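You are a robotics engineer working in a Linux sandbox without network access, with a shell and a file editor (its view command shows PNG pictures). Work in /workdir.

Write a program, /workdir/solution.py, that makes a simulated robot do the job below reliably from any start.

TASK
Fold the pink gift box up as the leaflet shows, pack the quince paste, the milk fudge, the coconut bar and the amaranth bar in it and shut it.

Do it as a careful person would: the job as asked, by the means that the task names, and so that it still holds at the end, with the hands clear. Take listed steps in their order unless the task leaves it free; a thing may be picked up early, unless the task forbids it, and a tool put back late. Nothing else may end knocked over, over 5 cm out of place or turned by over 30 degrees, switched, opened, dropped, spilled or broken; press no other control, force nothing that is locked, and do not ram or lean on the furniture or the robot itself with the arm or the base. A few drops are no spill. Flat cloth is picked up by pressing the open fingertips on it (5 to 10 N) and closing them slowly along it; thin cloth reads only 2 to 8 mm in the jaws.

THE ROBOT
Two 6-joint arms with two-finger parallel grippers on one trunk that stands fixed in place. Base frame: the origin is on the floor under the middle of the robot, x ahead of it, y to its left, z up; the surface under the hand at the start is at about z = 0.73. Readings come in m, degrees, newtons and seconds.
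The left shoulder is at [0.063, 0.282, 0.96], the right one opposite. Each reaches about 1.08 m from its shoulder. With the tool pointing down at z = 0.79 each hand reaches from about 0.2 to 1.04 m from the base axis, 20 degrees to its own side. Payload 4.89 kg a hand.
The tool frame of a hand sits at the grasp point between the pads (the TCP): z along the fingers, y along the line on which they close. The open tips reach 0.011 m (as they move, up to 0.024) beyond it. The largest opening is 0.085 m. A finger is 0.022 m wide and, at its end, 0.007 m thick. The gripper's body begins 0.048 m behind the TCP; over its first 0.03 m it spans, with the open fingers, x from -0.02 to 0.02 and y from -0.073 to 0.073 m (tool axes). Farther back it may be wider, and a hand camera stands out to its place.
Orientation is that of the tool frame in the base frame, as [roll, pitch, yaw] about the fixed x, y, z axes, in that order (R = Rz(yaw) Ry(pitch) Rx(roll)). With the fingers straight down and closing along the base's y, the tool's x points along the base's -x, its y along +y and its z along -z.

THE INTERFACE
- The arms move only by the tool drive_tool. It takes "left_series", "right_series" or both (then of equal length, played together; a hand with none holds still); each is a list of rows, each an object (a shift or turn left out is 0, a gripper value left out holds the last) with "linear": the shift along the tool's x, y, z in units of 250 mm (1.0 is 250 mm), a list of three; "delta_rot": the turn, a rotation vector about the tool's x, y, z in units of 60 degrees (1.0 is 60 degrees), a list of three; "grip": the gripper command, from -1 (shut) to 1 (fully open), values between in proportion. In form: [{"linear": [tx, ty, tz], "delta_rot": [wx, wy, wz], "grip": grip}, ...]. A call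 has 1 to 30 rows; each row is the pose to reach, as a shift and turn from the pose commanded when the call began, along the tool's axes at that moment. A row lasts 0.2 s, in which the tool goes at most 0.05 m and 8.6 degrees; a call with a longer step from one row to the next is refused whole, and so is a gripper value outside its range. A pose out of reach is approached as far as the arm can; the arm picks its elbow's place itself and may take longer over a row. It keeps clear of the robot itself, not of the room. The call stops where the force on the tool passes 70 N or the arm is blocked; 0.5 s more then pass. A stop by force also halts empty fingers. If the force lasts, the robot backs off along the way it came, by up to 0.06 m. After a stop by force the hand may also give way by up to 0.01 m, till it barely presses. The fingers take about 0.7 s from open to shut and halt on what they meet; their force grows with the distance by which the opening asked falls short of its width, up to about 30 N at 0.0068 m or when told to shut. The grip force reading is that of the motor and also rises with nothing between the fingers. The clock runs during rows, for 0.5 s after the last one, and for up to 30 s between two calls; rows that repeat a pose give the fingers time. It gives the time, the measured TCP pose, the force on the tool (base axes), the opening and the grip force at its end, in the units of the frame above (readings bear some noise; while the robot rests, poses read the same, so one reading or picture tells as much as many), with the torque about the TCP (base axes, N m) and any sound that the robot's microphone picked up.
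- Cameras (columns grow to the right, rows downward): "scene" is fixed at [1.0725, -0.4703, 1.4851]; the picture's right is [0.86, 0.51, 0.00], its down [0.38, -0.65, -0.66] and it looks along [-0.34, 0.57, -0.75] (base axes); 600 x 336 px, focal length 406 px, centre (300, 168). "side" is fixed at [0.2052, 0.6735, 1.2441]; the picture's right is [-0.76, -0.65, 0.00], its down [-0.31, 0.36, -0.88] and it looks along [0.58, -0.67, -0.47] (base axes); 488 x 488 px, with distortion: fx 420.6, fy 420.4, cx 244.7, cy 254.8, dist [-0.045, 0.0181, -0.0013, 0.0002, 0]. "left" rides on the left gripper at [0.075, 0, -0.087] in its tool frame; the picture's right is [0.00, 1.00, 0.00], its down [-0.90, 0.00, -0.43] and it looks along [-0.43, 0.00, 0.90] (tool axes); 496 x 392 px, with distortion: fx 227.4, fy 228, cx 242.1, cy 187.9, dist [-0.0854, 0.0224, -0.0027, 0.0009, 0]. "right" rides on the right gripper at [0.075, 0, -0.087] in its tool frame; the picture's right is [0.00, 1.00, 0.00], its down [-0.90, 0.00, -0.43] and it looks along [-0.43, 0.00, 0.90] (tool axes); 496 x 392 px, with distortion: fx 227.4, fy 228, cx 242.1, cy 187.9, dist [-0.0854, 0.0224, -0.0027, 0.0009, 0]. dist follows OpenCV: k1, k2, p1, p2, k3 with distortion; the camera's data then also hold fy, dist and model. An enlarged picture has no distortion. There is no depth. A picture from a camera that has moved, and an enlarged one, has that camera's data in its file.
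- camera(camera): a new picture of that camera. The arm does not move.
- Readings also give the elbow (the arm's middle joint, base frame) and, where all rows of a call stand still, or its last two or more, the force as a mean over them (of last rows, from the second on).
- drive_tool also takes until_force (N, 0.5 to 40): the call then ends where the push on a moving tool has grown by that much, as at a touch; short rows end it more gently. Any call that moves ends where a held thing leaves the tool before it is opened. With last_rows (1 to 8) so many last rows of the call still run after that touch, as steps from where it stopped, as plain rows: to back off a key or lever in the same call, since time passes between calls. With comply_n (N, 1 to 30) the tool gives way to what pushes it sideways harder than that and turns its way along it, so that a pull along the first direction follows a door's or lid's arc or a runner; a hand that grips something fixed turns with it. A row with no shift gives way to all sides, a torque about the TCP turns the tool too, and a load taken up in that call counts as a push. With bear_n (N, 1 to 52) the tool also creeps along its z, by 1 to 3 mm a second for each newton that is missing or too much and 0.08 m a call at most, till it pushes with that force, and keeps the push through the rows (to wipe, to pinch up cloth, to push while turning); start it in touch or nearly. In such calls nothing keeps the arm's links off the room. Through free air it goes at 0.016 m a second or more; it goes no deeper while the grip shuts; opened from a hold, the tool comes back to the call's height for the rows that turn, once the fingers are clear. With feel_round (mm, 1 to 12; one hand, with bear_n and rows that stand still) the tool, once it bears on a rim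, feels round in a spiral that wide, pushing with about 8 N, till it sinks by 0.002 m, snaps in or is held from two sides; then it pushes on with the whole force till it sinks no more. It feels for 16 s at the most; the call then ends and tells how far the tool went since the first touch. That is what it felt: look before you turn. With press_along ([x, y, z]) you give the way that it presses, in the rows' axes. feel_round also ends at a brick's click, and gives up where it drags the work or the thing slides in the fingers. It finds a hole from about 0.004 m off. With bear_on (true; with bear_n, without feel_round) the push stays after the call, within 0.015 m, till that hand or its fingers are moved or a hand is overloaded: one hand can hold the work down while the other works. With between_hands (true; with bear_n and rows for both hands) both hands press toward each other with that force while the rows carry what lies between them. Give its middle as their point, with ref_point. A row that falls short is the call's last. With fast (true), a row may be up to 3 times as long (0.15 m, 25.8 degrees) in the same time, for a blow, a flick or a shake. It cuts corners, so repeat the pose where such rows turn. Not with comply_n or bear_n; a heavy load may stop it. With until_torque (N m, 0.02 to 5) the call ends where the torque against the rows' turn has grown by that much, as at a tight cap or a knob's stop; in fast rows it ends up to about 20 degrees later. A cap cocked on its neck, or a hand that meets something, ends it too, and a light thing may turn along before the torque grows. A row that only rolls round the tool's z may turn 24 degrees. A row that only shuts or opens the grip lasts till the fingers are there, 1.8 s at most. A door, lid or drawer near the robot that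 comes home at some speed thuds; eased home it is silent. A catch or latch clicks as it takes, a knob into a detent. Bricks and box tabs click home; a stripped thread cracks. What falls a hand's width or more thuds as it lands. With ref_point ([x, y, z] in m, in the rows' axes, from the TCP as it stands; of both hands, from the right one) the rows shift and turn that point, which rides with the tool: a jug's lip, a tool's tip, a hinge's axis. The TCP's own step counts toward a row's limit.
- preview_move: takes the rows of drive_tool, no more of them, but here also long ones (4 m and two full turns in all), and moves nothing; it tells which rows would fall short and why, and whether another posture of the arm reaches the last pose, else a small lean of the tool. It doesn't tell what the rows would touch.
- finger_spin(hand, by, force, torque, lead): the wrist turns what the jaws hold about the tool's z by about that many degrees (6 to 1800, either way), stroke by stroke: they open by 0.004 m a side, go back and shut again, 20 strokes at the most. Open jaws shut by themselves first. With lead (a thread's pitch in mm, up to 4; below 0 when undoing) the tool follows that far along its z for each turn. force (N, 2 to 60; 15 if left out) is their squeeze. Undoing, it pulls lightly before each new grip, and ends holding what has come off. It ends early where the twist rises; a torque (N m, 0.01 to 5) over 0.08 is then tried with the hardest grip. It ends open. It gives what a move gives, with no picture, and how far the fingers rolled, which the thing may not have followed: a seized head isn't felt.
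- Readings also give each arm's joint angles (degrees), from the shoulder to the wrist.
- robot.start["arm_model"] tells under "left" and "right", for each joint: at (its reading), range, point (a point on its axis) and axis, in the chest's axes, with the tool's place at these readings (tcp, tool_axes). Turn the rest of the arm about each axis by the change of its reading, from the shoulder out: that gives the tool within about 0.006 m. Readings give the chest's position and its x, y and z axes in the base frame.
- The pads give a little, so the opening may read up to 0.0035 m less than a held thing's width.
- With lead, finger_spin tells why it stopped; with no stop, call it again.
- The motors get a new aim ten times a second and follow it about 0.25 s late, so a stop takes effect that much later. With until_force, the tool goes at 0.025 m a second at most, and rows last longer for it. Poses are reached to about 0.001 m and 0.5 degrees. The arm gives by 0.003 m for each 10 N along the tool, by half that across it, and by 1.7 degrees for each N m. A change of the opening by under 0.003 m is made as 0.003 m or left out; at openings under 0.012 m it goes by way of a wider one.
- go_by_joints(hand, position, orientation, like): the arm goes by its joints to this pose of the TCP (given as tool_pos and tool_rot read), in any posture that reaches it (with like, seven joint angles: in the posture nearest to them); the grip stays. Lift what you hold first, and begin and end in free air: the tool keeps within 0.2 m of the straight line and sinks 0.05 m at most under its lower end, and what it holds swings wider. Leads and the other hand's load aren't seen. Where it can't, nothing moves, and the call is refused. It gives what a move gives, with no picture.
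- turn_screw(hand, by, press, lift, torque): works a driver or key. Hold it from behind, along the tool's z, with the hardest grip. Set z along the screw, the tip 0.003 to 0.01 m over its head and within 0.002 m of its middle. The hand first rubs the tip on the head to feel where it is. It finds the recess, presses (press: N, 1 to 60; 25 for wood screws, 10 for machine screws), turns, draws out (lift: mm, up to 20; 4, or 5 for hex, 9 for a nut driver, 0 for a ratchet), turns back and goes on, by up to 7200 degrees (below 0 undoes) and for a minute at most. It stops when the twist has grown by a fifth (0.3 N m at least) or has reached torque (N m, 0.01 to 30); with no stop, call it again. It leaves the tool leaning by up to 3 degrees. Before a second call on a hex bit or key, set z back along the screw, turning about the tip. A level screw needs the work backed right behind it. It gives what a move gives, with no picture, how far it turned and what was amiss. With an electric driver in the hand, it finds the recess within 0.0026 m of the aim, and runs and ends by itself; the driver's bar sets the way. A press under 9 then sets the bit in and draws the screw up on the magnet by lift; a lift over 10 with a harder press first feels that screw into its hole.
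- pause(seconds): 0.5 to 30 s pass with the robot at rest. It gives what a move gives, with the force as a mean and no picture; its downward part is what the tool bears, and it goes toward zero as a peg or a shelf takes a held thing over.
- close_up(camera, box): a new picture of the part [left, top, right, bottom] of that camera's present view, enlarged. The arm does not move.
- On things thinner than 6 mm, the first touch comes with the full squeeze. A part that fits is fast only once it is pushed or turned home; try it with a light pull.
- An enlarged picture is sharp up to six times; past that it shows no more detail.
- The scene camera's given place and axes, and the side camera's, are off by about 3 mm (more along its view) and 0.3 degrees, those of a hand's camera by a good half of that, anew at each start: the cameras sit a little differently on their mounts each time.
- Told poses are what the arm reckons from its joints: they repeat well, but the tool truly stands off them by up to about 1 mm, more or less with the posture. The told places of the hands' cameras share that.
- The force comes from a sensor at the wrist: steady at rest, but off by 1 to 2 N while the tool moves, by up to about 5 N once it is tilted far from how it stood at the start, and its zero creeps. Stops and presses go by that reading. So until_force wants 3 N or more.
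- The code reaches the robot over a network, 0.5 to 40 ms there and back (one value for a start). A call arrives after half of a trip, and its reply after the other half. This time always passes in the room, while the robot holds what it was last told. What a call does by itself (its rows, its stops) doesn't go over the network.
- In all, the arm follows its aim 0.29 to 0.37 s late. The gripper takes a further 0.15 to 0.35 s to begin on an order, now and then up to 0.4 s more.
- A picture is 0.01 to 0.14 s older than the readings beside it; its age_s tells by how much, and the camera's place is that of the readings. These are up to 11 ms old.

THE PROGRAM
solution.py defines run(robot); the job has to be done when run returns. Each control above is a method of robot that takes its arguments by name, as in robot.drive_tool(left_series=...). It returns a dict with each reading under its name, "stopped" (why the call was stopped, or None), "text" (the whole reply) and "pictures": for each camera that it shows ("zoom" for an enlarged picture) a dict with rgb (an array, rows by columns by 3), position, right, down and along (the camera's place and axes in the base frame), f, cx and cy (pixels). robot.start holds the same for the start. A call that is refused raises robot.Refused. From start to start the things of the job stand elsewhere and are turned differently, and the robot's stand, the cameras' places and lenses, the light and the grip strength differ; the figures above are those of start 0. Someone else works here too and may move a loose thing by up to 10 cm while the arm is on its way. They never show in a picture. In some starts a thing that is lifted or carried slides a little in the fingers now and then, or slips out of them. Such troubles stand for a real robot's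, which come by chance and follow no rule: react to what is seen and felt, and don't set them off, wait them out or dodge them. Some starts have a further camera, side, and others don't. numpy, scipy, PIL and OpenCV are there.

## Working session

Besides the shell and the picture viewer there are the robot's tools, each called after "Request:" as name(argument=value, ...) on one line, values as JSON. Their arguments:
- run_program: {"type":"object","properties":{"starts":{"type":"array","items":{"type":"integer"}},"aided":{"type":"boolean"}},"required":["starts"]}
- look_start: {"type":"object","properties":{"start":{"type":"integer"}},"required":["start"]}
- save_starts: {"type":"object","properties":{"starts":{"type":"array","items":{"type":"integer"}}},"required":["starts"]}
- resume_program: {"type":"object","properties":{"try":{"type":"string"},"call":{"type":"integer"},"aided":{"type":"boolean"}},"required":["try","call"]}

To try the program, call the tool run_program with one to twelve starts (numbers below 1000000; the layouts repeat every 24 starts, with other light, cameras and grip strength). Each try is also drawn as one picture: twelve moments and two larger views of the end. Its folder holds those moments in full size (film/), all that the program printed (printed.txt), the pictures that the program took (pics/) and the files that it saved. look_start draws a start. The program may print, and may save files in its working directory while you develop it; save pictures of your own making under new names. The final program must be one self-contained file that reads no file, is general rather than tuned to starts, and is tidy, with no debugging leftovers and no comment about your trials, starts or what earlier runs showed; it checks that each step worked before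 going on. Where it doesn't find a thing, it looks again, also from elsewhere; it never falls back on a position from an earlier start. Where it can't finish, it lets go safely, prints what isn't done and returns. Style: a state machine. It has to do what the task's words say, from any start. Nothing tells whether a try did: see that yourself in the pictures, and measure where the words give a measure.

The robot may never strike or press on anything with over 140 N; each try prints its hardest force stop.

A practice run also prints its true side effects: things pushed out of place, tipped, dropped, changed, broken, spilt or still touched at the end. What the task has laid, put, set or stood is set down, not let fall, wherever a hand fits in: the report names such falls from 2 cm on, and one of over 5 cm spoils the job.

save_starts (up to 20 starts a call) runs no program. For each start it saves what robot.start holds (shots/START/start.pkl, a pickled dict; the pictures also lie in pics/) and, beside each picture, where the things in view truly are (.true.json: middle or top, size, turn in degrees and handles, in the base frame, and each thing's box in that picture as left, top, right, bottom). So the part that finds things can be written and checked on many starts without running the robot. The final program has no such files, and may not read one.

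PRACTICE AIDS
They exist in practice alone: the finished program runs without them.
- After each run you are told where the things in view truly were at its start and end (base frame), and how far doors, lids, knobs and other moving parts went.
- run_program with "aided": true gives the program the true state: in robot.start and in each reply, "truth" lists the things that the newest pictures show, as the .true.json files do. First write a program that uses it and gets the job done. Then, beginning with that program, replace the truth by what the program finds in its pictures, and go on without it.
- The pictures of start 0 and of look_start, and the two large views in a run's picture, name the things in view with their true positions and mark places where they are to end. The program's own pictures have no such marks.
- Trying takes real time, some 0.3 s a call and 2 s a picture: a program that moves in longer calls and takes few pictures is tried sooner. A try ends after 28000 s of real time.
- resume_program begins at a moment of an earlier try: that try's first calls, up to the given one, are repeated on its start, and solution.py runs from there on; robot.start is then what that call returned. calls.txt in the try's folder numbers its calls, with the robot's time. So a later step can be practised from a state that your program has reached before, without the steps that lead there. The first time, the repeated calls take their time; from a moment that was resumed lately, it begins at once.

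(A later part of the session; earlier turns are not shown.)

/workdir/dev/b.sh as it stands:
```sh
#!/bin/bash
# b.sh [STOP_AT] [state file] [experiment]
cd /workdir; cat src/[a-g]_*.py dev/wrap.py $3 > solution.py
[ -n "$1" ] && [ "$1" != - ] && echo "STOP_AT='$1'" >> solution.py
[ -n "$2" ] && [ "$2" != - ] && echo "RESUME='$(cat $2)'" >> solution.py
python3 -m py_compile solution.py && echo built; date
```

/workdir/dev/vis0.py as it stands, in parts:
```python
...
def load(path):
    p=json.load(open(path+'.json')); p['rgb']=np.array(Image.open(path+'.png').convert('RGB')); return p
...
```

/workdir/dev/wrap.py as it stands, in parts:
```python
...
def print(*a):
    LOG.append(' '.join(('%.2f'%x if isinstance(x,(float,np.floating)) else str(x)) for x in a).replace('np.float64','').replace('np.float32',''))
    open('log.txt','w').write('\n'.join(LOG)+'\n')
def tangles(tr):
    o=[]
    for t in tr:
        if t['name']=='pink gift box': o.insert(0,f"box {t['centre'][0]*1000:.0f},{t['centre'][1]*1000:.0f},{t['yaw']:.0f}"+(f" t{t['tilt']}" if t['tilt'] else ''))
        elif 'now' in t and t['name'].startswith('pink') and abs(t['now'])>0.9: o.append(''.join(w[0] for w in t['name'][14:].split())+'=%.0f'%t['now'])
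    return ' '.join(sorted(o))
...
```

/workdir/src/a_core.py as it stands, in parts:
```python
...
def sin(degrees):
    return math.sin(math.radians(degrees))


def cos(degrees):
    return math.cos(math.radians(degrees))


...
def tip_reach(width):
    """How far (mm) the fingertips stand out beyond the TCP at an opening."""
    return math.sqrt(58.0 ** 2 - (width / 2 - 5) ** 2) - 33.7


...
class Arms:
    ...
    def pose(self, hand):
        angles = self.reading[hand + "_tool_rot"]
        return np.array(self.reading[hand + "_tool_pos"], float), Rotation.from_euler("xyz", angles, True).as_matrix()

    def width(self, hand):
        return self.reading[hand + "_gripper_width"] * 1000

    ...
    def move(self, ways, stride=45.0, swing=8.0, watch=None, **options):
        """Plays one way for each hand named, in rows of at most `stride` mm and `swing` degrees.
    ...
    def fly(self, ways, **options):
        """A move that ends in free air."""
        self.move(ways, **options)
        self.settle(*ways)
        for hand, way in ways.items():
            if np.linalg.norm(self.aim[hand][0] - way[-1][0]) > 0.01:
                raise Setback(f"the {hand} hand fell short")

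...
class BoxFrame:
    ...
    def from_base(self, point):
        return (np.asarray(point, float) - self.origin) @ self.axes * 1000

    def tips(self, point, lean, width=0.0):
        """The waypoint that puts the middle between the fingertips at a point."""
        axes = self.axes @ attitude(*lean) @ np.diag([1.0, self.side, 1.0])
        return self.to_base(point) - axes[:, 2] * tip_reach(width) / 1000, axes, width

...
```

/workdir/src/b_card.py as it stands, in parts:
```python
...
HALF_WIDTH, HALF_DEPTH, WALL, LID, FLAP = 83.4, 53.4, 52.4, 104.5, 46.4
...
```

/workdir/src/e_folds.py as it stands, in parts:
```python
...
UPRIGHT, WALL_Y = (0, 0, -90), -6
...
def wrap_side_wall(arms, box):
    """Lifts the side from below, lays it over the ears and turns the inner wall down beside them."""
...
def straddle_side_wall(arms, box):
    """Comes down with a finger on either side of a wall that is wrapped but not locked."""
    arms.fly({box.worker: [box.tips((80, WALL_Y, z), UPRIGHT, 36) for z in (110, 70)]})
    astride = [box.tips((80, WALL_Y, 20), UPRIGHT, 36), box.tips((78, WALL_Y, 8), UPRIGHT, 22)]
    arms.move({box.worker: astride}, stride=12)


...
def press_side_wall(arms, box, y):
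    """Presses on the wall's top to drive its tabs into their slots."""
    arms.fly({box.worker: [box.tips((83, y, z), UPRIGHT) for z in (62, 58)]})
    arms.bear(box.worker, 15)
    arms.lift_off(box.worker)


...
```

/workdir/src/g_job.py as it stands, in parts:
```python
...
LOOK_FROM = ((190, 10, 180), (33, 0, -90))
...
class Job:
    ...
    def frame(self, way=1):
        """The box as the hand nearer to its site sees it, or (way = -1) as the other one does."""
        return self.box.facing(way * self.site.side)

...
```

```bash
cd /workdir; cat dev/wrap.py; cat dev/x74.py; cat dev/ed.py; sed -n 1,200p runs/072_start44/log.txt | cut -c1-220 | tail -70
```

```text
# ---------------------------------------------------------------- development only
import json, pickle, base64, zlib, traceback, time as _time
np.set_printoptions(suppress=True,linewidth=250,precision=2)
LOG=[]; REC=[]
def print(*a):
    LOG.append(' '.join(('%.2f'%x if isinstance(x,(float,np.floating)) else str(x)) for x in a).replace('np.float64','').replace('np.float32',''))
    open('log.txt','w').write('\n'.join(LOG)+'\n')
def tangles(tr):
    o=[]
    for t in tr:
        if t['name']=='pink gift box': o.insert(0,f"box {t['centre'][0]*1000:.0f},{t['centre'][1]*1000:.0f},{t['yaw']:.0f}"+(f" t{t['tilt']}" if t['tilt'] else ''))
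        elif 'now' in t and t['name'].startswith('pink') and abs(t['now'])>0.9: o.append(''.join(w[0] for w in t['name'][14:].split())+'=%.0f'%t['now'])
    return ' '.join(sorted(o))
class Spy:
    def __init__(s,r,start): s.Refused=r.Refused; s.r=r; s.start=start; s.n=0; s.T={}; s.t=0; s.truth=[]; s.pic=0
    def __getattr__(s,name):
        def call(**k):
            s.n+=1; r=getattr(s.r,name)(**k); s.t=r.get('time',s.t)
            if r.get('pictures'):
                s.truth=r.get('truth',[]); s.pic=s.n
                for t in s.truth: s.T[t['name']]=t
            extra=[l for l in r['text'].split('\n') if l.strip() and not l.startswith(('left_','right_','chest','time','stopped','stops so')) and 'joints allow' not in l] if name=='drive_tool' else []
            if r.get('stopped') or extra:
                fr=[f.name for f in traceback.extract_stack() if f.name not in('move','fly','grip','call','run','work','<module>','wrapper') and f.filename==traceback.extract_stack()[-1].filename]
                print(f'   ! {s.n}','/'.join(fr[-2:]),(r.get('stopped') or '').replace('; the commanded pose is now the measured one','').replace('stopped in ',''),*extra,*([f"{h[0]}:z{r[h+'_tool_pos'][2]:.3f} w{r[h+'_gripper_width']*1000:.1f} F{r[h+'_grip_force']}" for h in HANDS if h+'_series' in k] if r.get('stopped') else []))
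            return r
        return call
def pose_of(b): return None if b is None else ([float(v) for v in b.origin],float(b.yaw),int(b.side))
def dump(job):
    d={}
    for k,v in job.__dict__.items():
        if k in('arms','eyes','grid') or callable(v): continue
        if k=='load': v=None
        if isinstance(v,BoxFrame): v=('BF',pose_of(v))
        elif isinstance(v,Table): v=('TB',{a:b for a,b in v.__dict__.items() if a!='grid'})
        elif k=='sweets': v=('SW',{n:(w.origin,w.yaw,w.score,w.tint) for n,w in v.items()})
        elif isinstance(v,State): v=('ST',v.name)
        elif k=='packed': v=('SW',{n:(w.origin,w.yaw,w.score,w.tint) for n,w in v.items()})
        elif k=='holds': v=('HO',{h:(f.__name__,pose_of(b)) for h,(f,b) in v.items()})
        elif k=='visits': v=('VI',{a.name:b for a,b in v.items()})
        d[k]=v
    d['_mounts']=job.eyes.mounts; d['_aim']=job.arms.aim
    return d
def restore(job,d):
    for h in HANDS: job.eyes.mounts[h][:]=d['_mounts'][h]
    job.arms.aim=d['_aim']
    for k,v in d.items():
        if k[0]=='_': continue
        if isinstance(v,tuple) and v and isinstance(v[0],str):
            if v[0]=='BF': v=BoxFrame(*v[1])
            elif v[0]=='TB': t=Table.__new__(Table); t.__dict__.update(v[1]); t.grid=job.grid; v=t
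            elif v[0]=='SW': v={n:Sweet(*w) for n,w in v[1].items()}
            elif v[0]=='HO': v={h:(globals()[f],BoxFrame(*b)) for h,(f,b) in v[1].items()}
            elif v[0]=='VI': v=Counter({State[a]:b for a,b in v[1].items()})
        setattr(job,k,v)
def run(robot):
    start=dict(robot.start); R=globals().get('RESUME'); state=State.SURVEY
    if R: R=pickle.loads(zlib.decompress(base64.b64decode(R))); start['arm_model']=R['_model']
    spy=Spy(robot,start); spy.n=R['_n'] if R else 0
    job=Job(spy)
    if R: restore(job,R); state=State[R['_state']]
    glance=job.eyes.glance
    def logged_look(points,*hands):
        views=[]
        for h in hands:
            views+=glance(points,h)
            REC.append(dict(n=spy.n,hand=h,by=['/'.join(f.name for f in traceback.extract_stack()[-6:-1]),''],truth=spy.truth,box=pose_of(job.box),angles=dict(job.angles),mount=job.eyes.mounts[h].tolist(),
              sweets={n:pose_of(w) for n,w in job.sweets.items()},packed={n:pose_of(w) for n,w in job.packed.items()},arms={g:[np.array(v).tolist() for v in job.arms.pose(g)]+[job.arms.width(g)] for g in HANDS},position=views[-1].position.tolist()))
        json.dump(REC,open('looks.json','w'),default=float)
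        return views
    job.eyes.glance=logged_look
    pick=job.pick_up
    def logged_pick(name,grip):
        g=None
        try: g=pick(name,grip); return g
        finally:
            t=spy.T.get(name); print(f'   pick {spy.n}',name[:3],grip.hand[0],int(grip.span),grip.tilt,f'w={job.arms.width(grip.hand):.1f} F={job.arms.squeeze(grip.hand)}',t and (t['centre'],t['yaw']),g and t and g.from_base(t['centre'])[:2].round())
    job.pick_up=logged_pick
    hold=job.hold
    def logged_hold(box,take,release):
        new=box.holder not in job.holds
        hold(box,take,release)
        if new and 'pinch' in take.__name__: print(f'   {take.__name__} w={job.arms.width(box.holder):.1f} F={job.arms.squeeze(box.holder)}')
    job.hold=logged_hold
    STOP=globals().get('STOP_AT')
    for st in State:
        if st.name.lower() not in vars(Job): continue
        def wrapper(st=st,f=getattr(job,st.name.lower())):
            if st.name==STOP: raise KeyboardInterrupt
            d=dump(job); d.update(_n=spy.n,_state=st.name,_model=start['arm_model']); open(f'state_{spy.n}.b64','wb').write(base64.b64encode(zlib.compress(pickle.dumps(d))))
            n0,A0,P0=spy.n,dict(job.angles),set(job.packed); r=None
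            try: r=f(); return r
            finally:
                t=spy.T.get('pink gift box'); e=t and job.box.from_base(t['centre'])
                ch={k:v for k,v in job.angles.items() if A0.get(k)!=v}
                def ta(k):
                    t=[t for t in spy.truth if t['name'][14:].replace('lid wing','wing').replace('tuck flap','flap')==k]; return '%.0f'%t[0]['now'] if t else '?'
                o=[f'#{n0} {st.name} {spy.t:.0f}s {job.box.origin[0]*1000:.0f},{job.box.origin[1]*1000:.0f},{job.box.yaw:.1f}',(f"e({e[0]:.0f},{e[1]:.0f},{wrapped(t['yaw']-job.box.yaw):.0f})" if t else '')]
                o+=[''.join(w[0] for w in k.split())+f'={v:.0f}/{ta(k)}' for k,v in ch.items()]
                if st is State.SURVEY and job.site and n0<3: o+=['site',(job.site.origin[:2]*1000).round(),job.site.side,' '.join(f"{n[:3]}{w.score:.2f}"+(f"e{np.linalg.norm(w.origin[:2]-spy.T[n]['centre'][:2])*1000:.0f}" if n in spy.T else '') for n,w in job.sweets.items())]
                for n in set(job.packed)-P0: w=job.packed[n]; o+=[n[:3],job.box.from_base(w.origin)[:2].round(),round(wrapped(w.yaw-job.box.yaw,180)),n in spy.T and (job.box.from_base(spy.T[n]['centre']).round(),spy.T[n]['tilt'])]
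                print(*o)
        setattr(job,st.name.lower(),wrapper)
    try: experiment(job,spy) if 'experiment' in globals() else job.work(state)
    except KeyboardInterrupt: print('stopped on purpose')
    except Exception: print(traceback.format_exc()[-600:])
    print(f'[{spy.t:.0f}s #{spy.n}] end')
def experiment(job,spy):
    a=job.arms; box=job.frame(1); move=a.move; k=[0]
    def show(tag):
        T={}
        for c in ('left','scene'):
            r=spy.r.camera(camera=c)
            for t in r['truth']: T[t['name']]=t
        h=box.worker; p,R=a.pose(h); tip=box.from_base(p+R[:,2]*tip_reach(a.width(h))/1000)
        print(k[0],tag,tip.round(1),f'w={a.width(h):.1f}',(box.axes.T@np.array(a.reading[h+'_ft_force'])).round(1),tangles(T.values()).replace('lbe=88 lfe=93','')); k[0]+=1
    a.fly({box.worker:[box.tips(*LOOK_FROM)]}); wrap_side_wall(a,box)
    def slow(ways,stride=45.,swing=8.,watch=None,**o): move(ways,stride,swing,watch,**o); show(f's{stride}')
    a.move=slow
    print(squeeze_side_wall(a,box))
    for y in (WALL_Y,22,-28):
        if a.clicks<2: press_side_wall(a,box,y)
    a.fly({box.worker:[box.tips((120,-110,70),(50,-60,-60))]}); job.eyes.look(footprint(box,40,100,-60,60)+UP*0.03,box.worker)
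    job.eyes.look(np.vstack([footprint(box,70,95,-60,60)+UP*z for z in (0,0.06)]),box.holder)
def sub(f,a,b):
    f='/workdir/src/'+f; s=open(f).read(); assert s.count(a)==1,(f,s.count(a),a); open(f,'w').write(s.replace(a,b))
#2 SURVEY 13s 688,-26,-67.0 e(-0,-1,-0) site [592.   0.] 1 coc0.74e3 qui0.65e2 mil0.55e3 ama0.40e2
   pick 28 qui l 58 6 w=54.1 F=1.4 ([0.69, 0.252, 0.739], -162.0) [ 1. -1.]
#15 PARK 44s 688,-26,-67.0 e(-0,-1,-0)
#33 SURVEY 48s 688,-26,-67.0 e(-0,-1,-0)
#38 DRAG 68s 688,-26,-67.0 e(-0,-1,-0)
#48 SURVEY 72s 607,-5,-86.4 e(0,-1,0)
#53 DRAG 92s 607,-5,-86.4 e(0,-1,0)
#63 SURVEY 106s 595,-1,-89.4 e(-0,-1,0)
#76 BACK_WALL 144s 595,-1,-89.4 e(-0,-3,0) bw=84/81 l=-16/-15
#94 FRONT_WALL 166s 595,-1,-89.4 e(-0,-1,0) fw=90/88
   pinch_front_wall w=2.0 F=19.8
#103 EARS 207s 595,-1,-89.4 e(-0,0,0) bw=76/76 lfe=90/93 lbe=90/88
   pinch_front_wall w=2.0 F=20.5
#119 EARS 250s 595,-1,-89.4 e(1,0,-1) rfe=93/93 rbe=90/88
#135 SIDE_WALLS 267s 595,-1,-89.4 e(-0,0,-1) bw=90/84 l=-8/0
#143 SIDE_WALLS 300s 595,-1,-89.4 e(-0,0,-1) row=89/? rwt=88/74 riw=89/104
#163 SIDE_WALLS 326s 595,-1,-89.4 e(1,0,-1) row=52/? rwt=50/? riw=55/?
#181 SIDE_WALLS 352s 595,-1,-89.4 e(-0,0,-1) row=30/? riw=0/?
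#199 SIDE_WALLS 384s 595,-1,-89.4 e(-0,0,-1)
#219 SIDE_WALLS 416s 595,-1,-89.4 e(1,0,-1)
SIDE_WALLS: the box has been moved
#239 RECOVER 423s 595,-1,-89.4 e(1,0,-1)
#243 SURVEY 428s 595,-1,-89.4 e(-0,0,0)
#248 SURVEY 441s 598,-9,-88.8 e(-8,-3,-0)
   pinch_front_wall w=2.0 F=19.8
#258 SLIDE 454s 597,1,-89.1 e(-8,-3,-1)
Not done: left inner wall, right inner wall, quince paste, milk fudge, coconut bar, amaranth bar, left wing, right wing, flap, lid
#267 GIVE_UP 458s 597,1,-89.1 e(-8,-3,-1)
[458s #269] end
```

```bash
cd /workdir; ls runs/072_start44 runs/072_start44/pics | head -80; sed -n 140,185p runs/072_start44/calls.txt | cut -c1-200; grep -h "SIDE_WALLS\|BACK_WALL" runs/07[02]_start*/log.txt | cut -c1-150 | head -100
```

```text
runs/072_start44:
calls.txt
film
film.png
log.txt
looks.json
pics
printed.txt
solution.py
state_103.b64
state_119.b64
state_135.b64
state_143.b64
state_15.b64
state_163.b64
state_181.b64
state_199.b64
state_2.b64
state_219.b64
state_239.b64
state_243.b64
state_248.b64
state_258.b64
state_267.b64
state_33.b64
state_38.b64
state_48.b64
state_53.b64
state_63.b64
state_76.b64
state_94.b64

runs/072_start44/pics:
000_left.json
000_left.png
000_right.json
000_right.png
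000_scene.json
000_scene.png
000_side.json
000_side.png
001_left.json
001_left.png
002_right.json
002_right.png
005_zoom.json
005_zoom.png
007_zoom.json
007_zoom.png
011_zoom.json
011_zoom.png
012_zoom.json
012_zoom.png
016_zoom.json
016_zoom.png
017_zoom.json
017_zoom.png
023_zoom.json
023_zoom.png
027_zoom.json
027_zoom.png
043_zoom.json
043_zoom.png
045_zoom.json
045_zoom.png
050_zoom.json
050_zoom.png
051_zoom.json
051_zoom.png
061_zoom.json
061_zoom.png
064_zoom.json
064_zoom.png
069_zoom.json
069_zoom.png
070_zoom.json
070_zoom.png
080_zoom.json
080_zoom.png
083_zoom.json
140 263.0 s drive_tool
141 265.5 s drive_tool
142 266.6 s pause
143 266.6 s close_up
144 268.4 s drive_tool
145 270.0 s drive_tool
146 273.3 s drive_tool
147 275.1 s drive_tool
148 278.6 s drive_tool
149 280.2 s drive_tool
150 281.6 s drive_tool
151 282.9 s drive_tool
152 284.5 s drive_tool
153 286.8 s drive_tool
154 288.0 s drive_tool
155 289.1 s drive_tool
156 291.3 s drive_tool
157 292.5 s drive_tool
158 293.8 s drive_tool
159 296.0 s drive_tool
160 297.2 s drive_tool
161 298.9 s drive_tool
162 299.9 s pause
163 299.9 s close_up
164 300.9 s drive_tool
165 302.7 s drive_tool
166 305.1 s drive_tool
167 306.8 s drive_tool
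168 308.2 s drive_tool
169 309.5 s drive_tool
170 310.5 s drive_tool
171 312.8 s drive_tool
172 314.0 s drive_tool
173 315.1 s drive_tool
174 317.3 s drive_tool
175 318.5 s drive_tool
176 319.8 s drive_tool
177 322.0 s drive_tool
178 323.2 s drive_tool
179 324.9 s drive_tool
180 325.9 s pause
181 325.9 s close_up
182 326.9 s drive_tool
183 328.7 s drive_tool
184 331.1 s drive_tool
185 332.8 s drive_tool
#120 BACK_WALL 194s 595,-20,-89.5 e(-1,0,0) bw=84/83 l=-16/-17
#179 SIDE_WALLS 312s 595,-20,-89.5 e(-0,2,0) bw=90/87 l=0/2
#187 SIDE_WALLS 336s 595,-20,-89.5 e(-0,1,0) row=90/? rwt=90/? riw=90/89
#201 SIDE_WALLS 368s 595,-20,-89.5 e(-0,1,-1) low=90/? lwt=90/? liw=90/?
#122 BACK_WALL 208s 641,-85,-90.2 e(0,-0,0) bw=84/83 l=-16/-16
#181 SIDE_WALLS 331s 641,-85,-90.2 e(1,1,0) bw=87/87 l=0/0
#189 SIDE_WALLS 355s 641,-85,-90.2 e(1,1,0) row=90/? rwt=90/? riw=90/90
#203 SIDE_WALLS 389s 641,-85,-90.2 e(2,1,0) low=90/? lwt=90/? liw=90/?
#99 BACK_WALL 163s 594,-20,-89.8 e(-1,-3,-0) bw=84/82 l=-16/-16
#158 SIDE_WALLS 283s 594,-20,-89.8 e(-1,-1,-0) bw=90/86 l=-8/-1
#166 SIDE_WALLS 308s 594,-20,-89.8 e(-0,-1,-0) row=90/? rwt=90/90 riw=90/90
#181 SIDE_WALLS 342s 594,-20,-89.8 e(-1,0,-0) low=90/? lwt=90/? liw=90/?
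#122 BACK_WALL 200s 641,-0,-90.3 e(-1,-1,0) bw=84/83 l=-16/-16
#181 SIDE_WALLS 318s 641,-0,-90.3 e(-0,-1,0) bw=87/86 l=0/0
#189 SIDE_WALLS 341s 641,-0,-90.3 e(-0,-1,0) row=90/? rwt=90/? riw=90/90
#204 SIDE_WALLS 376s 641,-0,-90.3 e(-0,0,0) low=90/? lwt=90/? liw=90/?
#160 BACK_WALL 253s 595,-116,-90.0 e(0,-3,-0) bw=84/83 l=-16/-16
#219 SIDE_WALLS 371s 595,-116,-90.0 e(1,-1,-0) bw=90/86 l=-8/-1
#227 SIDE_WALLS 395s 595,-116,-90.0 e(1,-1,-0) row=90/? rwt=90/? riw=90/90
#242 SIDE_WALLS 431s 595,-116,-90.0 e(1,0,-0) low=90/? lwt=90/? liw=90/?
#99 BACK_WALL 165s 593,-20,-89.8 e(-0,-1,-0) bw=84/83 l=-16/-16
#158 SIDE_WALLS 285s 593,-20,-89.8 e(1,1,-0) bw=90/87 l=0/2
#166 SIDE_WALLS 313s 593,-20,-89.8 e(-0,1,-0) row=90/? rwt=90/? riw=90/90
#182 SIDE_WALLS 348s 593,-20,-89.8 e(1,-0,-0) low=90/? lwt=90/? liw=90/?
#146 BACK_WALL 231s 593,-20,-90.2 e(-0,-1,0) bw=84/83 l=-16/-17
#205 SIDE_WALLS 351s 593,-20,-90.2 e(2,1,0) bw=87/87 l=0/1
#213 SIDE_WALLS 374s 593,-20,-90.2 e(2,1,0) row=90/? rwt=90/? riw=90/90
#227 SIDE_WALLS 406s 593,-20,-90.2 e(2,1,0) low=90/? lwt=90/? liw=90/?
#145 BACK_WALL 234s 643,-80,-90.2 e(0,-2,0) bw=84/83 l=-16/-16
#204 SIDE_WALLS 353s 643,-80,-90.2 e(1,-0,0) bw=87/86 l=0/-0
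#212 SIDE_WALLS 376s 643,-80,-90.2 e(1,-0,0) row=90/? rwt=90/? riw=90/89
#226 SIDE_WALLS 410s 643,-80,-90.2 e(1,-0,0) low=90/? lwt=90/? liw=90/?
#226 BACK_WALL 339s 545,-20,-90.4 e(-0,-2,0) bw=84/83 l=-16/-17
#285 SIDE_WALLS 457s 545,-20,-90.4 e(0,-0,0) bw=87/86 l=0/-0
#293 SIDE_WALLS 482s 545,-20,-90.4 e(0,-0,0) row=90/? rwt=90/? riw=90/90
#308 SIDE_WALLS 515s 545,-20,-90.4 e(1,1,0) low=90/? lwt=90/? liw=90/?
#122 BACK_WALL 205s 594,-101,-89.7 e(0,-1,1) bw=84/83 l=-16/-17
#181 SIDE_WALLS 325s 594,-101,-89.7 e(1,0,-0) bw=90/87 l=0/2
#189 SIDE_WALLS 350s 594,-101,-89.7 e(1,0,-0) row=90/? rwt=90/? riw=90/90
#204 SIDE_WALLS 385s 594,-101,-89.7 e(1,0,-0) low=90/? lwt=90/? liw=90/?
#76 BACK_WALL 148s 593,99,-90.0 e(-1,-1,-0) bw=84/83 l=-16/-16
#135 SIDE_WALLS 268s 593,99,-90.0 e(-1,0,-0) bw=87/86 l=0/-2
#143 SIDE_WALLS 292s 593,99,-90.0 e(-1,0,-0) low=90/? lwt=90/? liw=90/89
#158 SIDE_WALLS 327s 593,99,-90.0 e(-1,0,-0) row=90/? rwt=90/? riw=90/?
#137 BACK_WALL 236s 594,-20,-89.8 e(-1,-2,1) bw=84/83 l=-16/-16
#196 SIDE_WALLS 354s 594,-20,-89.8 e(-0,0,-0) bw=87/86 l=0/2
#204 SIDE_WALLS 378s 594,-20,-89.8 e(1,0,-0) row=90/? rwt=90/? riw=90/90
#219 SIDE_WALLS 411s 594,-20,-89.8 e(2,-1,-0) low=90/? lwt=90/? liw=90/?
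#99 BACK_WALL 180s 595,-21,-89.4 e(0,-1,0) bw=84/83 l=-16/-16
#158 SIDE_WALLS 300s 595,-21,-89.4 e(0,0,0) bw=87/87 l=0/-1
#166 SIDE_WALLS 324s 595,-21,-89.4 e(0,0,0) row=90/? rwt=90/? riw=90/90
#181 SIDE_WALLS 360s 595,-21,-89.4 e(1,0,0) low=90/? lwt=90/? liw=90/?
#143 BACK_WALL 246s 642,54,-89.8 e(0,-0,-0) bw=84/83 l=-16/-16
#202 SIDE_WALLS 367s 642,54,-89.8 e(0,1,-0) bw=90/87 l=0/2
#210 SIDE_WALLS 391s 642,54,-89.8 e(-1,1,-0) low=90/? lwt=90/92 liw=90/?
#224 SIDE_WALLS 425s 642,54,-89.8 e(-1,1,-0) row=90/? rwt=90/? riw=90/?
#145 BACK_WALL 245s 643,-85,-90.0 e(-0,-3,0) bw=84/82 l=-16/-16
#204 SIDE_WALLS 366s 643,-85,-90.0 e(-0,1,0) bw=87/86 l=0/2
#212 SIDE_WALLS 391s 643,-85,-90.0 e(-0,1,0) row=90/? rwt=90/? riw=90/90
#226 SIDE_WALLS 426s 643,-85,-90.0 e(-0,-1,0) low=90/? lwt=90/? liw=90/?
#99 BACK_WALL 184s 642,67,-90.4 e(1,-2,-1) bw=84/83 l=-16/-16
#158 SIDE_WALLS 305s 642,67,-90.4 e(-0,1,0) bw=87/86 l=0/1
#166 SIDE_WALLS 331s 642,67,-90.4 e(-0,1,-1) low=90/? lwt=90/? liw=90/90
#181 SIDE_WALLS 364s 642,67,-90.4 e(-0,-0,0) row=90/? rwt=90/? riw=90/?
#146 BACK_WALL 243s 593,10,-90.0 e(0,-1,1) bw=84/83 l=-16/-17
#205 SIDE_WALLS 363s 593,10,-90.0 e(0,1,-0) bw=87/87 l=0/1
#213 SIDE_WALLS 387s 593,10,-90.0 e(0,1,-0) row=90/? rwt=90/? riw=90/90
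#227 SIDE_WALLS 421s 593,10,-90.0 e(0,0,-0) low=90/? lwt=90/? liw=90/?
#102 BACK_WALL 184s 594,-21,-89.5 e(-1,-2,0) bw=84/83 l=-16/-16
#161 SIDE_WALLS 306s 594,-21,-89.5 e(-0,1,0) bw=87/86 l=0/2
#169 SIDE_WALLS 330s 594,-21,-89.5 e(-0,1,0) row=90/? rwt=90/91 riw=90/?
#183 SIDE_WALLS 365s 594,-21,-89.5 e(-0,-0,-1) low=90/? lwt=90/? liw=90/?
#122 BACK_WALL 213s 593,-70,-90.3 e(1,-1,0) bw=84/83 l=-16/-17
#181 SIDE_WALLS 331s 593,-70,-90.3 e(1,1,0) bw=90/87 l=0/2
#189 SIDE_WALLS 355s 593,-70,-90.3 e(1,1,0) row=90/? rwt=90/? riw=90/90
#204 SIDE_WALLS 389s 593,-70,-90.3 e(1,-1,0) low=90/? lwt=90/? liw=90/?
#76 BACK_WALL 144s 595,-1,-89.4 e(-0,-3,0) bw=84/81 l=-16/-15
#135 SIDE_WALLS 267s 595,-1,-89.4 e(-0,0,-1) bw=90/84 l=-8/0
#143 SIDE_WALLS 300s 595,-1,-89.4 e(-0,0,-1) row=89/? rwt=88/74 riw=89/104
#163 SIDE_WALLS 326s 595,-1,-89.4 e(1,0,-1) row=52/? rwt=50/? riw=55/?
#181 SIDE_WALLS 352s 595,-1,-89.4 e(-0,0,-1) row=30/? riw=0/?
#199 SIDE_WALLS 384s 595,-1,-89.4 e(-0,0,-1)
#219 SIDE_WALLS 416s 595,-1,-89.4 e(1,0,-1)
SIDE_WALLS: the box has been moved
#159 BACK_WALL 278s 594,-41,-89.5 e(0,-3,1) bw=84/83 l=-16/-17
#218 SIDE_WALLS 399s 594,-41,-89.5 e(-1,0,1) bw=90/87 l=0/2
#226 SIDE_WALLS 423s 594,-41,-89.5 e(-1,0,1) row=90/? rwt=90/? riw=90/89
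#240 SIDE_WALLS 458s 594,-41,-89.5 e(0,-1,1) low=90/? lwt=90/? liw=90/?
#122 BACK_WALL 214s 593,-46,-89.7 e(-1,-1,1) bw=84/83 l=-16/-16
#181 SIDE_WALLS 332s 593,-46,-89.7 e(0,-1,-0) bw=90/86 l=-8/-3
#189 SIDE_WALLS 358s 593,-46,-89.7 e(0,-1,-0) row=90/? rwt=90/91 riw=90/89
#204 SIDE_WALLS 393s 593,-46,-89.7 e(0,-0,-0) low=90/? lwt=90/? liw=90/?
```

```bash
cd /workdir; grep -h "click" runs/07[02]_start*/log.txt | sed -E 's/^ +! [0-9]+ //' | sort | uniq -c | sort -rn | head -20; cat runs/073*/log.txt | cut -c1-200 | tail -30; cat runs/074*/log.txt | cut -c1-200
```

```text
     42 press_side_wall/bear  heard: click, click
0 s45.0 [209.9 -39.8 -14.4] w=0.0 [ 0.1 -0.3  0.2] box 595,-1,-90 bw=84 fw=90 lbe=88 lfe=93 rfe=93
1 s20 [114.7  -4.7  75.3] w=54.5 [ 1.  -0.6  0. ] box 596,-1,-89 fw=90 lbe=88 lfe=93 rbe=88 rfe=93 riw=7 row=81 rwt=15
2 s15 [75.8 -5.3 52.1] w=54.8 [-0.5 -0.7  1.3] box 596,-1,-89 fw=90 lbe=88 lfe=93 rbe=90 rfe=93 riw=14 row=90 rwt=72
3 down [72.6 -5.8 43.1] w=54.5 [-0.  -0.3  1.4] box 595,-1,-89 fw=90 lbe=88 lfe=93 rbe=90 rfe=93 riw=12 row=90 rwt=88
4 down [71.8 -5.1 35.3] w=54.8 [-0.1 -0.5  1.6] box 595,-1,-89 bw=84 fw=90 lbe=88 lfe=93 rbe=90 rfe=93 riw=20 row=90 rwt=93
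5 down [68.6 -5.2 27.9] w=54.8 [-0.4 -0.9  1.4] box 595,-1,-89 bw=85 fw=90 lbe=88 lfe=93 rbe=90 rfe=93 riw=25 row=90 rwt=96
6 down [64.8 -5.7 25.8] w=46.9 [-1.2 -0.7  0.9] box 595,-2,-90 bw=85 fw=90 lbe=88 lfe=93 rbe=90 rfe=93 riw=25 row=90 rwt=98
7 down [67.3 -5.6 21.8] w=39.9 [-1.2 -0.8  1.1] box 595,-2,-90 bw=86 fw=90 lbe=88 lfe=93 rbe=90 rfe=93 riw=30 row=90 rwt=101
8 down [70.5 -5.5 15.9] w=34.7 [-1.  -0.8  1.4] box 595,-2,-90 bw=86 fw=90 lbe=88 lfe=93 rbe=90 rfe=92 riw=39 row=90 rwt=102
9 down [73.8 -5.8  9.6] w=28.1 [-1.5 -0.5  1.6] box 595,-2,-90 bw=86 fw=90 lbe=88 lfe=93 rbe=90 rfe=92 riw=50 row=90 rwt=103
10 down [76.6 -5.8  7.6] w=22.1 [-1.3 -0.4  0.8] box 595,-2,-90 bw=86 fw=90 lbe=88 lfe=93 rbe=90 rfe=92 riw=58 row=90 rwt=103
11 down [76.6 -5.8  7.7] w=22.1 [-1.5 -0.6  0.5] box 595,-2,-90 bw=86 fw=90 lbe=88 lfe=93 rbe=90 rfe=91 riw=58 row=90 rwt=103
12 s45.0 [83.3 -5.5  8.5] w=6.3 [ 1.5 -0.6  5.1] box 595,-1,-90 fw=90 lbe=88 lfe=93 rbe=90 rfe=90 riw=107 row=90 rwt=73
13 s45.0 [83.7 -5.6  7.6] w=14.5 [-0.9 -0.8  0.6] box 595,-2,-90 fw=90 lbe=88 lfe=93 rbe=89 rfe=90 riw=96 row=90 rwt=83
14 s25 [83.9 -5.9 61.8] w=14.5 [-0.4 -0.7 -0.3] box 595,-2,-89 fw=90 lbe=88 lfe=93 rbe=89 rfe=90 riw=96 row=90 rwt=83
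6.30
15 s45.0 [82.3 -5.6 57.6] w=0.0 [-0.5 -0.7  0.4] box 595,-1,-90 fw=90 lbe=88 lfe=93 rbe=89 rfe=90 riw=96 row=90 rwt=84
   ! 163 bear/slow  heard: click, click
16 s45.0 [82.1 -5.5 53.2] w=0.0 [-1.3 -3.5 16.5] box 595,-1,-89 fw=90 lbe=88 lfe=93 rbe=89 rfe=90 riw=89 row=90 rwt=91
17 s8 [82.3 -5.6 68.7] w=0.0 [-0.3 -0.4 -0.1] box 595,-1,-89 fw=90 lbe=88 lfe=93 rbe=89 rfe=90 riw=89 row=90 rwt=91
[299s #164] end
0 s45.0 [83.4 -5.6  8.9] w=6.3 [1.6 0.8 0.6] box 595,-1,-90 fw=90  rbe=90 rfe=90 riw=108 row=90 rwt=72
1 s45.0 [83.2 -5.8  7.7] w=14.5 [-0.8 -0.5  0.2] box 595,-2,-90 fw=90  rbe=89 rfe=90 riw=102 row=90 rwt=77
2 s25 [83.4 -5.6 62.5] w=14.5 [-0.7 -0.8 -0.1] box 595,-1,-89 fw=90  rbe=89 rfe=90 riw=102 row=90 rwt=77
6.30
3 s45.0 [83.2 -5.6 57.7] w=0.0 [-0.4 -0.4  0.6] box 595,-1,-89 fw=90  rbe=89 rfe=90 riw=102 row=90 rwt=77
   ! 155 bear/slow  heard: click, click
4 s45.0 [82.2 -5.6 53.3] w=0.0 [-0.7 -4.4 14.5] box 595,-1,-89 fw=90  rbe=90 rfe=90 riw=90 row=90 rwt=89
5 s8 [83.2 -5.6 68.5] w=0.0 [-0.6 -0.7 -0.5] box 595,-1,-89 fw=90  rbe=89 rfe=90 riw=90 row=90 rwt=89
6 s45.0 [ 119.7 -110.4   71.2] w=0.0 [-0.7 -2.  -0.8] box 595,-2,-89 bw=87 fw=90  rfe=90 riw=90
[294s #161] end
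```

```bash
cd /workdir; ls runs/072_start44/pics | grep png | tail -30 | tr '\n' ' '; python3 - <<'P'
import json
L=json.load(open('runs/072_start44/looks.json'))
for l in L:
    if 140<l['n']<245: print(l['n'],l['hand'],[(t['name'][14:],t.get('now')) for t in l['truth'] if 'now' in t])
P
cat dev/mont.py
```

```text
061_zoom.png 064_zoom.png 069_zoom.png 070_zoom.png 080_zoom.png 083_zoom.png 087_zoom.png 088_zoom.png 091_zoom.png 092_zoom.png 097_zoom.png 098_zoom.png 113_zoom.png 126_zoom.png 145_zoom.png 164_zoom.png 174_zoom.png 196_zoom.png 215_zoom.png 235_zoom.png 256_zoom.png 278_zoom.png 285_zoom.png 287_zoom.png 290_zoom.png 292_zoom.png 297_zoom.png 298_zoom.png 306_zoom.png 307_zoom.png 143 right [('front wall', 89.9), ('left front ear', 93.1), ('left back ear', 87.9), ('left outer wall', 0.0), ('back wall', 84.3), ('left wall top', -0.0), ('right front ear', 92.6), ('lid', 0.2), ('left lid wing', 0.0), ('left inner wall', 0.0)]
163 right [('front wall', 89.9), ('left front ear', 93.1), ('left back ear', 87.8), ('left outer wall', 0.2), ('left wall top', -0.0), ('back wall', 82.8), ('right front ear', 89.5), ('right inner wall', 104.3), ('right wall top', 73.5), ('lid', -1.3)]
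181 right [('front wall', 89.9), ('left front ear', 93.1), ('left back ear', 87.8), ('left outer wall', 0.3), ('back wall', 84.2), ('left wall top', -0.0), ('right front ear', 89.4), ('lid', -2.5), ('left lid wing', 0.0), ('left inner wall', 0.0)]
199 right [('front wall', 90.0), ('left front ear', 93.0), ('left back ear', 87.8), ('left outer wall', 0.2), ('left wall top', -0.0), ('back wall', 82.3), ('right front ear', 92.2), ('lid', -2.1), ('left inner wall', 0.0), ('left lid wing', 0.0)]
219 right [('front wall', 90.0), ('left front ear', 93.0), ('left back ear', 87.8), ('left outer wall', 0.1), ('left wall top', -0.0), ('back wall', 80.9), ('right front ear', 91.7), ('lid', -2.2), ('left inner wall', 0.0), ('left lid wing', 0.0)]
239 right [('front wall', 90.0), ('left front ear', 93.0), ('left back ear', 87.8), ('left outer wall', 0.1), ('left wall top', -0.0), ('back wall', 80.8), ('right front ear', 92.1), ('lid', -2.3), ('left inner wall', 0.0), ('left lid wing', 0.0)]
import sys,glob
from PIL import Image, ImageDraw
def mont(files,out,cols=3,scale=1.0):
    ims=[Image.open(f).convert('RGB') for f in files]
    w=max(i.width for i in ims); h=max(i.height for i in ims)
    rows=(len(ims)+cols-1)//cols
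    W=Image.new('RGB',(w*cols,h*rows))
    for k,(im,f) in enumerate(zip(ims,files)):
        ImageDraw.Draw(im).text((3,3),f.split('/')[-1],fill=(255,255,0))
        W.paste(im,((k%cols)*w,(k//cols)*h))
    if scale!=1: W=W.resize((int(W.width*scale),int(W.height*scale)),Image.LANCZOS)
    W.save(out)
if __name__=='__main__':
    mont(sys.argv[3:],'/workdir/tmp/a.png',int(sys.argv[1]),float(sys.argv[2]))
```

```bash
cd /workdir/runs/072_start44/pics; python3 /workdir/dev/mont.py 3 0.75 174_zoom.png 196_zoom.png 215_zoom.png 235_zoom.png 256_zoom.png 278_zoom.png
```

```text
(no output)
```

View /workdir/tmp/a.png

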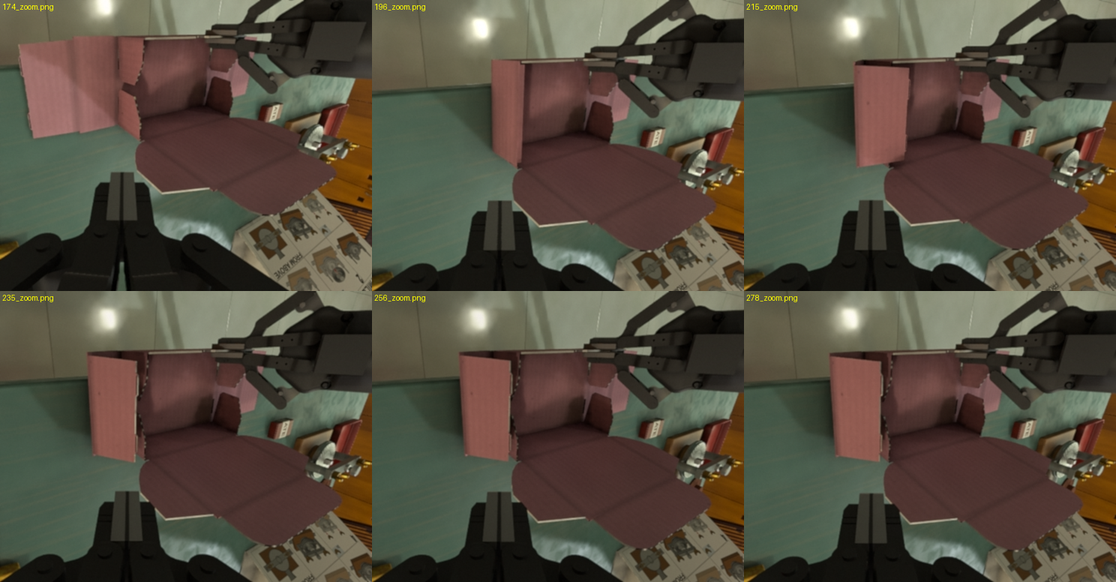

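```bash
cd /workdir; cat > dev/x75.py <<'P'
def experiment(job,spy):
    a=job.arms; box=job.frame(1); k=[0]
    def show(tag):
        T={}
        for c in ('left','scene'):
            r=spy.r.camera(camera=c)
            for t in r['truth']: T[t['name']]=t
        h=box.worker; p,R=a.pose(h); tip=box.from_base(p+R[:,2]*tip_reach(a.width(h))/1000)
        print(k[0],tag,tip.round(1),f'w={a.width(h):.1f}',(box.axes.T@np.array(a.reading[h+'_ft_force'])).round(1),tangles(T.values()).replace('lbe=88 lfe=93',''),a.clicks); k[0]+=1
    show('start')
    straddle_side_wall(a,box); show('straddle')
    a.move({box.worker: [(*box.tips((82.5, WALL_Y, 8), UPRIGHT, 10)[:2], 0)] * 5}); show('squeezed')
    for z in (7,6,5,4,3):
        a.move({box.worker: [(*box.tips((82.5, WALL_Y, z), UPRIGHT, 10)[:2], 0)] * 2}); show(f'z{z}')
    a.move({box.worker: [box.tips((HALF_WIDTH, WALL_Y, 8), UPRIGHT, 14)] * 2}); show('open')
    a.fly({box.worker: [box.tips((HALF_WIDTH, WALL_Y, 62), UPRIGHT, 14)]}, stride=25); show('up')
P
dev/b.sh - runs/072_start44/state_163.b64 dev/x75.py
```

```text
built
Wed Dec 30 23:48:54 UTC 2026
```

Request:
resume_program(try="072_start44", call=163, aided=true)

```text
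start 44: the program ran to its end; ended at 315 s after 32 calls; force stops 0; side effects: sweets box front is still touched; picture: runs/075_start44/film.png
truly, at the start (base frame, m): pink gift box middle [0.687, -0.026, 0.731], turned -67.0 degrees; quince paste middle [0.69, 0.252, 0.739], turned -162.0 degrees; pink gift box inside top [0.691, -0.024, 0.732], turned -67.0 degrees; milk fudge middle [0.715, -0.289, 0.739], turned 136.0 degrees; coconut bar middle [0.803, -0.253, 0.739], turned 172.0 degrees; amaranth bar middle [0.84, 0.209, 0.739], turned -30.0 degrees; pink gift box right front ear middle [0.657, -0.155, 0.731], turned to -0.0 degrees (shut 90.0, open 0.0); pink gift box left inner wall middle [0.621, 0.129, 0.731], turned to 0.0 degrees (shut 90.0, open 0.0); pink gift box left wall top middle [0.632, 0.103, 0.731], turned to 0.0 degrees (shut 90.0, open 0.0); pink gift box front wall middle [0.615, -0.057, 0.731], turned to 0.0 degrees (shut 90.0, open 0.0); pink gift box right inner wall middle [0.753, -0.181, 0.731], turned to 0.0 degrees (shut 90.0, open 0.0); pink gift box right wall top middle [0.742, -0.155, 0.731], turned to 0.0 degrees (shut 90.0, open 0.0); pink gift box right outer wall middle [0.731, -0.129, 0.731], turned to -0.0 degrees (shut 90.0, open 0.0); pink gift box left outer wall middle [0.643, 0.077, 0.731], turned to -0.0 degrees (shut 90.0, open 0.0); brass wing nut middle [0.79, 0.397, 0.83], turned -90.0 degrees; pink gift box left front ear middle [0.574, 0.042, 0.731], turned to -0.0 degrees (shut 90.0, open 0.0)
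truly, at the end (base frame, m): pink gift box middle [0.595, -0.001, 0.731], turned -90.0 degrees; quince paste middle [0.691, 0.288, 0.739], turned -90.0 degrees; pink gift box inside top [0.599, -0.001, 0.732], turned -90.0 degrees; milk fudge middle [0.715, -0.289, 0.739], turned 136.0 degrees; coconut bar middle [0.803, -0.253, 0.739], turned 172.0 degrees; amaranth bar middle [0.84, 0.209, 0.739], turned -30.0 degrees; pink gift box right inner wall middle [0.596, -0.094, 0.784], turned to 63.2 degrees (shut 90.0, open 0.0); pink gift box front wall middle [0.542, -0.002, 0.757], turned to 89.9 degrees (shut 90.0, open 0.0); pink gift box left front ear middle [0.564, 0.08, 0.756], turned to 93.1 degrees (shut 90.0, open 0.0); pink gift box right wall top middle [0.596, -0.119, 0.774], turned to 48.6 degrees (shut 90.0, open 0.0); pink gift box right front ear middle [0.566, -0.085, 0.756], turned to 89.4 degrees (shut 90.0, open 0.0); pink gift box right outer wall middle [0.596, -0.103, 0.752], turned to 51.8 degrees (shut 90.0, open 0.0); pink gift box right back ear middle [0.63, -0.086, 0.758], turned to 86.8 degrees (shut 90.0, open 0.0); pink gift box right lid wing middle [0.664, -0.098, 0.836], turned to 0.0 degrees (shut 90.0, open 0.0); pink gift box left back ear middle [0.628, 0.083, 0.758], turned to 87.8 degrees (shut 90.0, open 0.0); pink gift box left outer wall middle [0.594, 0.111, 0.731], turned to 0.2 degrees (shut 90.0, open 0.0)
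truly, parts that move: pink gift box right front ear turns from 90 (shut) to 0 (open) degrees: -0 at the start, -0 to 92.6 on the way, 89.4 at the end; pink gift box left inner wall turns from 90 (shut) to 0 (open) degrees: 0 at the start, 0 to 0 on the way, 0 at the end; pink gift box left wall top turns from 90 (shut) to 0 (open) degrees: 0 at the start, 0 to 0 on the way, -0 at the end; pink gift box front wall turns from 90 (shut) to 0 (open) degrees: 0 at the start, 0 to 90.7 on the way, 89.9 at the end; pink gift box right inner wall turns from 90 (shut) to 0 (open) degrees: 0 at the start, 0 to 107.9 on the way, 63.2 at the end; pink gift box right wall top turns from 90 (shut) to 0 (open) degrees: 0 at the start, 0 to 93.7 on the way, 48.6 at the end; pink gift box right outer wall turns from 90 (shut) to 0 (open) degrees: -0 at the start, -0 to 90.3 on the way, 51.8 at the end; pink gift box left outer wall turns from 90 (shut) to 0 (open) degrees: -0 at the start, -0 to 0.2 on the way, 0.2 at the end
```

```bash
cd /workdir; cut -c1-200 runs/075*/log.txt
```

```text
0 start [189.4  10.9 179.9] w=0.0 [ 0.1 -0.1 -0.2] box 595,-1,-90 bw=83 fw=90 l=-1  rfe=90 riw=104 rwt=74 0
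1 straddle [78.4 -6.   8.5] w=22.1 [-0.6 -0.5  0.4] box 595,-1,-90 bw=83 fw=90  rbe=89 rfe=90 riw=104 row=90 rwt=74 0
2 squeezed [83.2 -5.3  8. ] w=6.3 [ 1.4 -0.1  0.1] box 595,-1,-89 bw=83 fw=90  rbe=90 rfe=90 riw=108 row=90 rwt=72 0
3 z7 [83.3 -5.2  8. ] w=6.3 [ 0.8 -1.3  4.2] box 595,-1,-89 bw=83 fw=90  rbe=90 rfe=90 riw=108 row=90 rwt=72 0
4 z6 [83.5 -5.3  8. ] w=6.3 [ 1.1 -1.   4.5] box 595,-1,-89 bw=83 fw=90  rbe=90 rfe=90 riw=108 row=90 rwt=72 0
5 z5 [83.4 -5.2  8. ] w=6.3 [ 1.2 -1.7  9.5] box 595,-1,-89 bw=83 fw=90  rbe=90 rfe=90 riw=108 row=90 rwt=72 0
6 z4 [83.4 -5.2  8. ] w=6.3 [0.1 0.6 5.3] box 595,-1,-89 bw=83 fw=90  rbe=90 rfe=90 riw=108 row=90 rwt=72 0
7 z3 [83.3 -5.   8. ] w=6.3 [ 1.1 -2.  12.4] box 595,-1,-89 bw=83 fw=90  rbe=90 rfe=90 riw=108 row=90 rwt=73 0
8 open [83.7 -5.9  7.7] w=14.5 [-1.2 -0.9 -0.3] box 595,-2,-90 bw=83 fw=90  rbe=89 rfe=90 riw=101 row=89 rwt=73 0
9 up [83.5 -6.  62.1] w=14.5 [-0.1 -0.6 -0.1] box 595,-1,-90 fw=90  rbe=87 rfe=89 riw=63 row=52 rwt=49 0
[315s #175] end
```

```bash
cd /workdir; cat > dev/xs.py <<'P'
def shower(job,spy):
    a=job.arms; k=[0]
    def show(tag,box):
        T={}
        for c in (box.holder,'scene','side'):
            r=spy.r.camera(camera=c)
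            for t in r['truth']: T[t['name']]=t
            h=box.worker
            if all(f'pink gift box {h} {p}' in T for p in ('outer wall','wall top','inner wall')): break
        p,R=a.pose(h); tip=box.from_base(p+R[:,2]*tip_reach(a.width(h))/1000)
        g=lambda n:T.get('pink gift box '+n,{}).get('now',float('nan'))
        o,t,i=(g(f'{h} {p}') for p in ('outer wall','wall top','inner wall'))
        x=85.85+51.95*cos(o)+4.85*cos(o+t)+51.95*cos(o+t+i); z=0.8+51.95*sin(o)+4.85*sin(o+t)+51.95*sin(o+t+i)
        print(k[0],tag,tip.round(1),f'w={a.width(h):.1f}',(box.axes.T@np.array(a.reading[h+'_ft_force'])).round(1),f'o{o:.1f} t{t:.1f} i{i:.1f} tab {x:.1f},{z:.1f} bw{g("back wall"):.0f} c{a.clicks}'); k[0]+=1
    return show
P
cat dev/xs.py > dev/x76.py; cat >> dev/x76.py <<'P'
def experiment(job,spy):
    a=job.arms; box=job.frame(1); S=shower(job,spy); show=lambda t:S(t,box); h=box.worker
    a.fly({h:[box.tips(*LOOK_FROM)]}); wrap_side_wall(a,box); show('wrapped')
    for w in (17,13.5,10.5,7):
        a.move({h:[box.tips((87-w/2,WALL_Y,8),UPRIGHT,w)]*3}); show(f'w{w}')
    for z in (6,4):
        a.move({h:[box.tips((83.5,WALL_Y,z),UPRIGHT,7)]*2}); show(f'z{z}')
    a.move({h:[box.tips((83.5,WALL_Y,4),UPRIGHT,14)]*2}); show('open')
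    a.fly({h: [box.tips((HALF_WIDTH, WALL_Y, 62), UPRIGHT, 14)]}, stride=25); show('up')
    if a.clicks<2: press_side_wall(a,box,WALL_Y); show('pressed')
P
dev/b.sh - runs/072_start44/state_143.b64 dev/x76.py
```

```text
built
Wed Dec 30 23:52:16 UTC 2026
```

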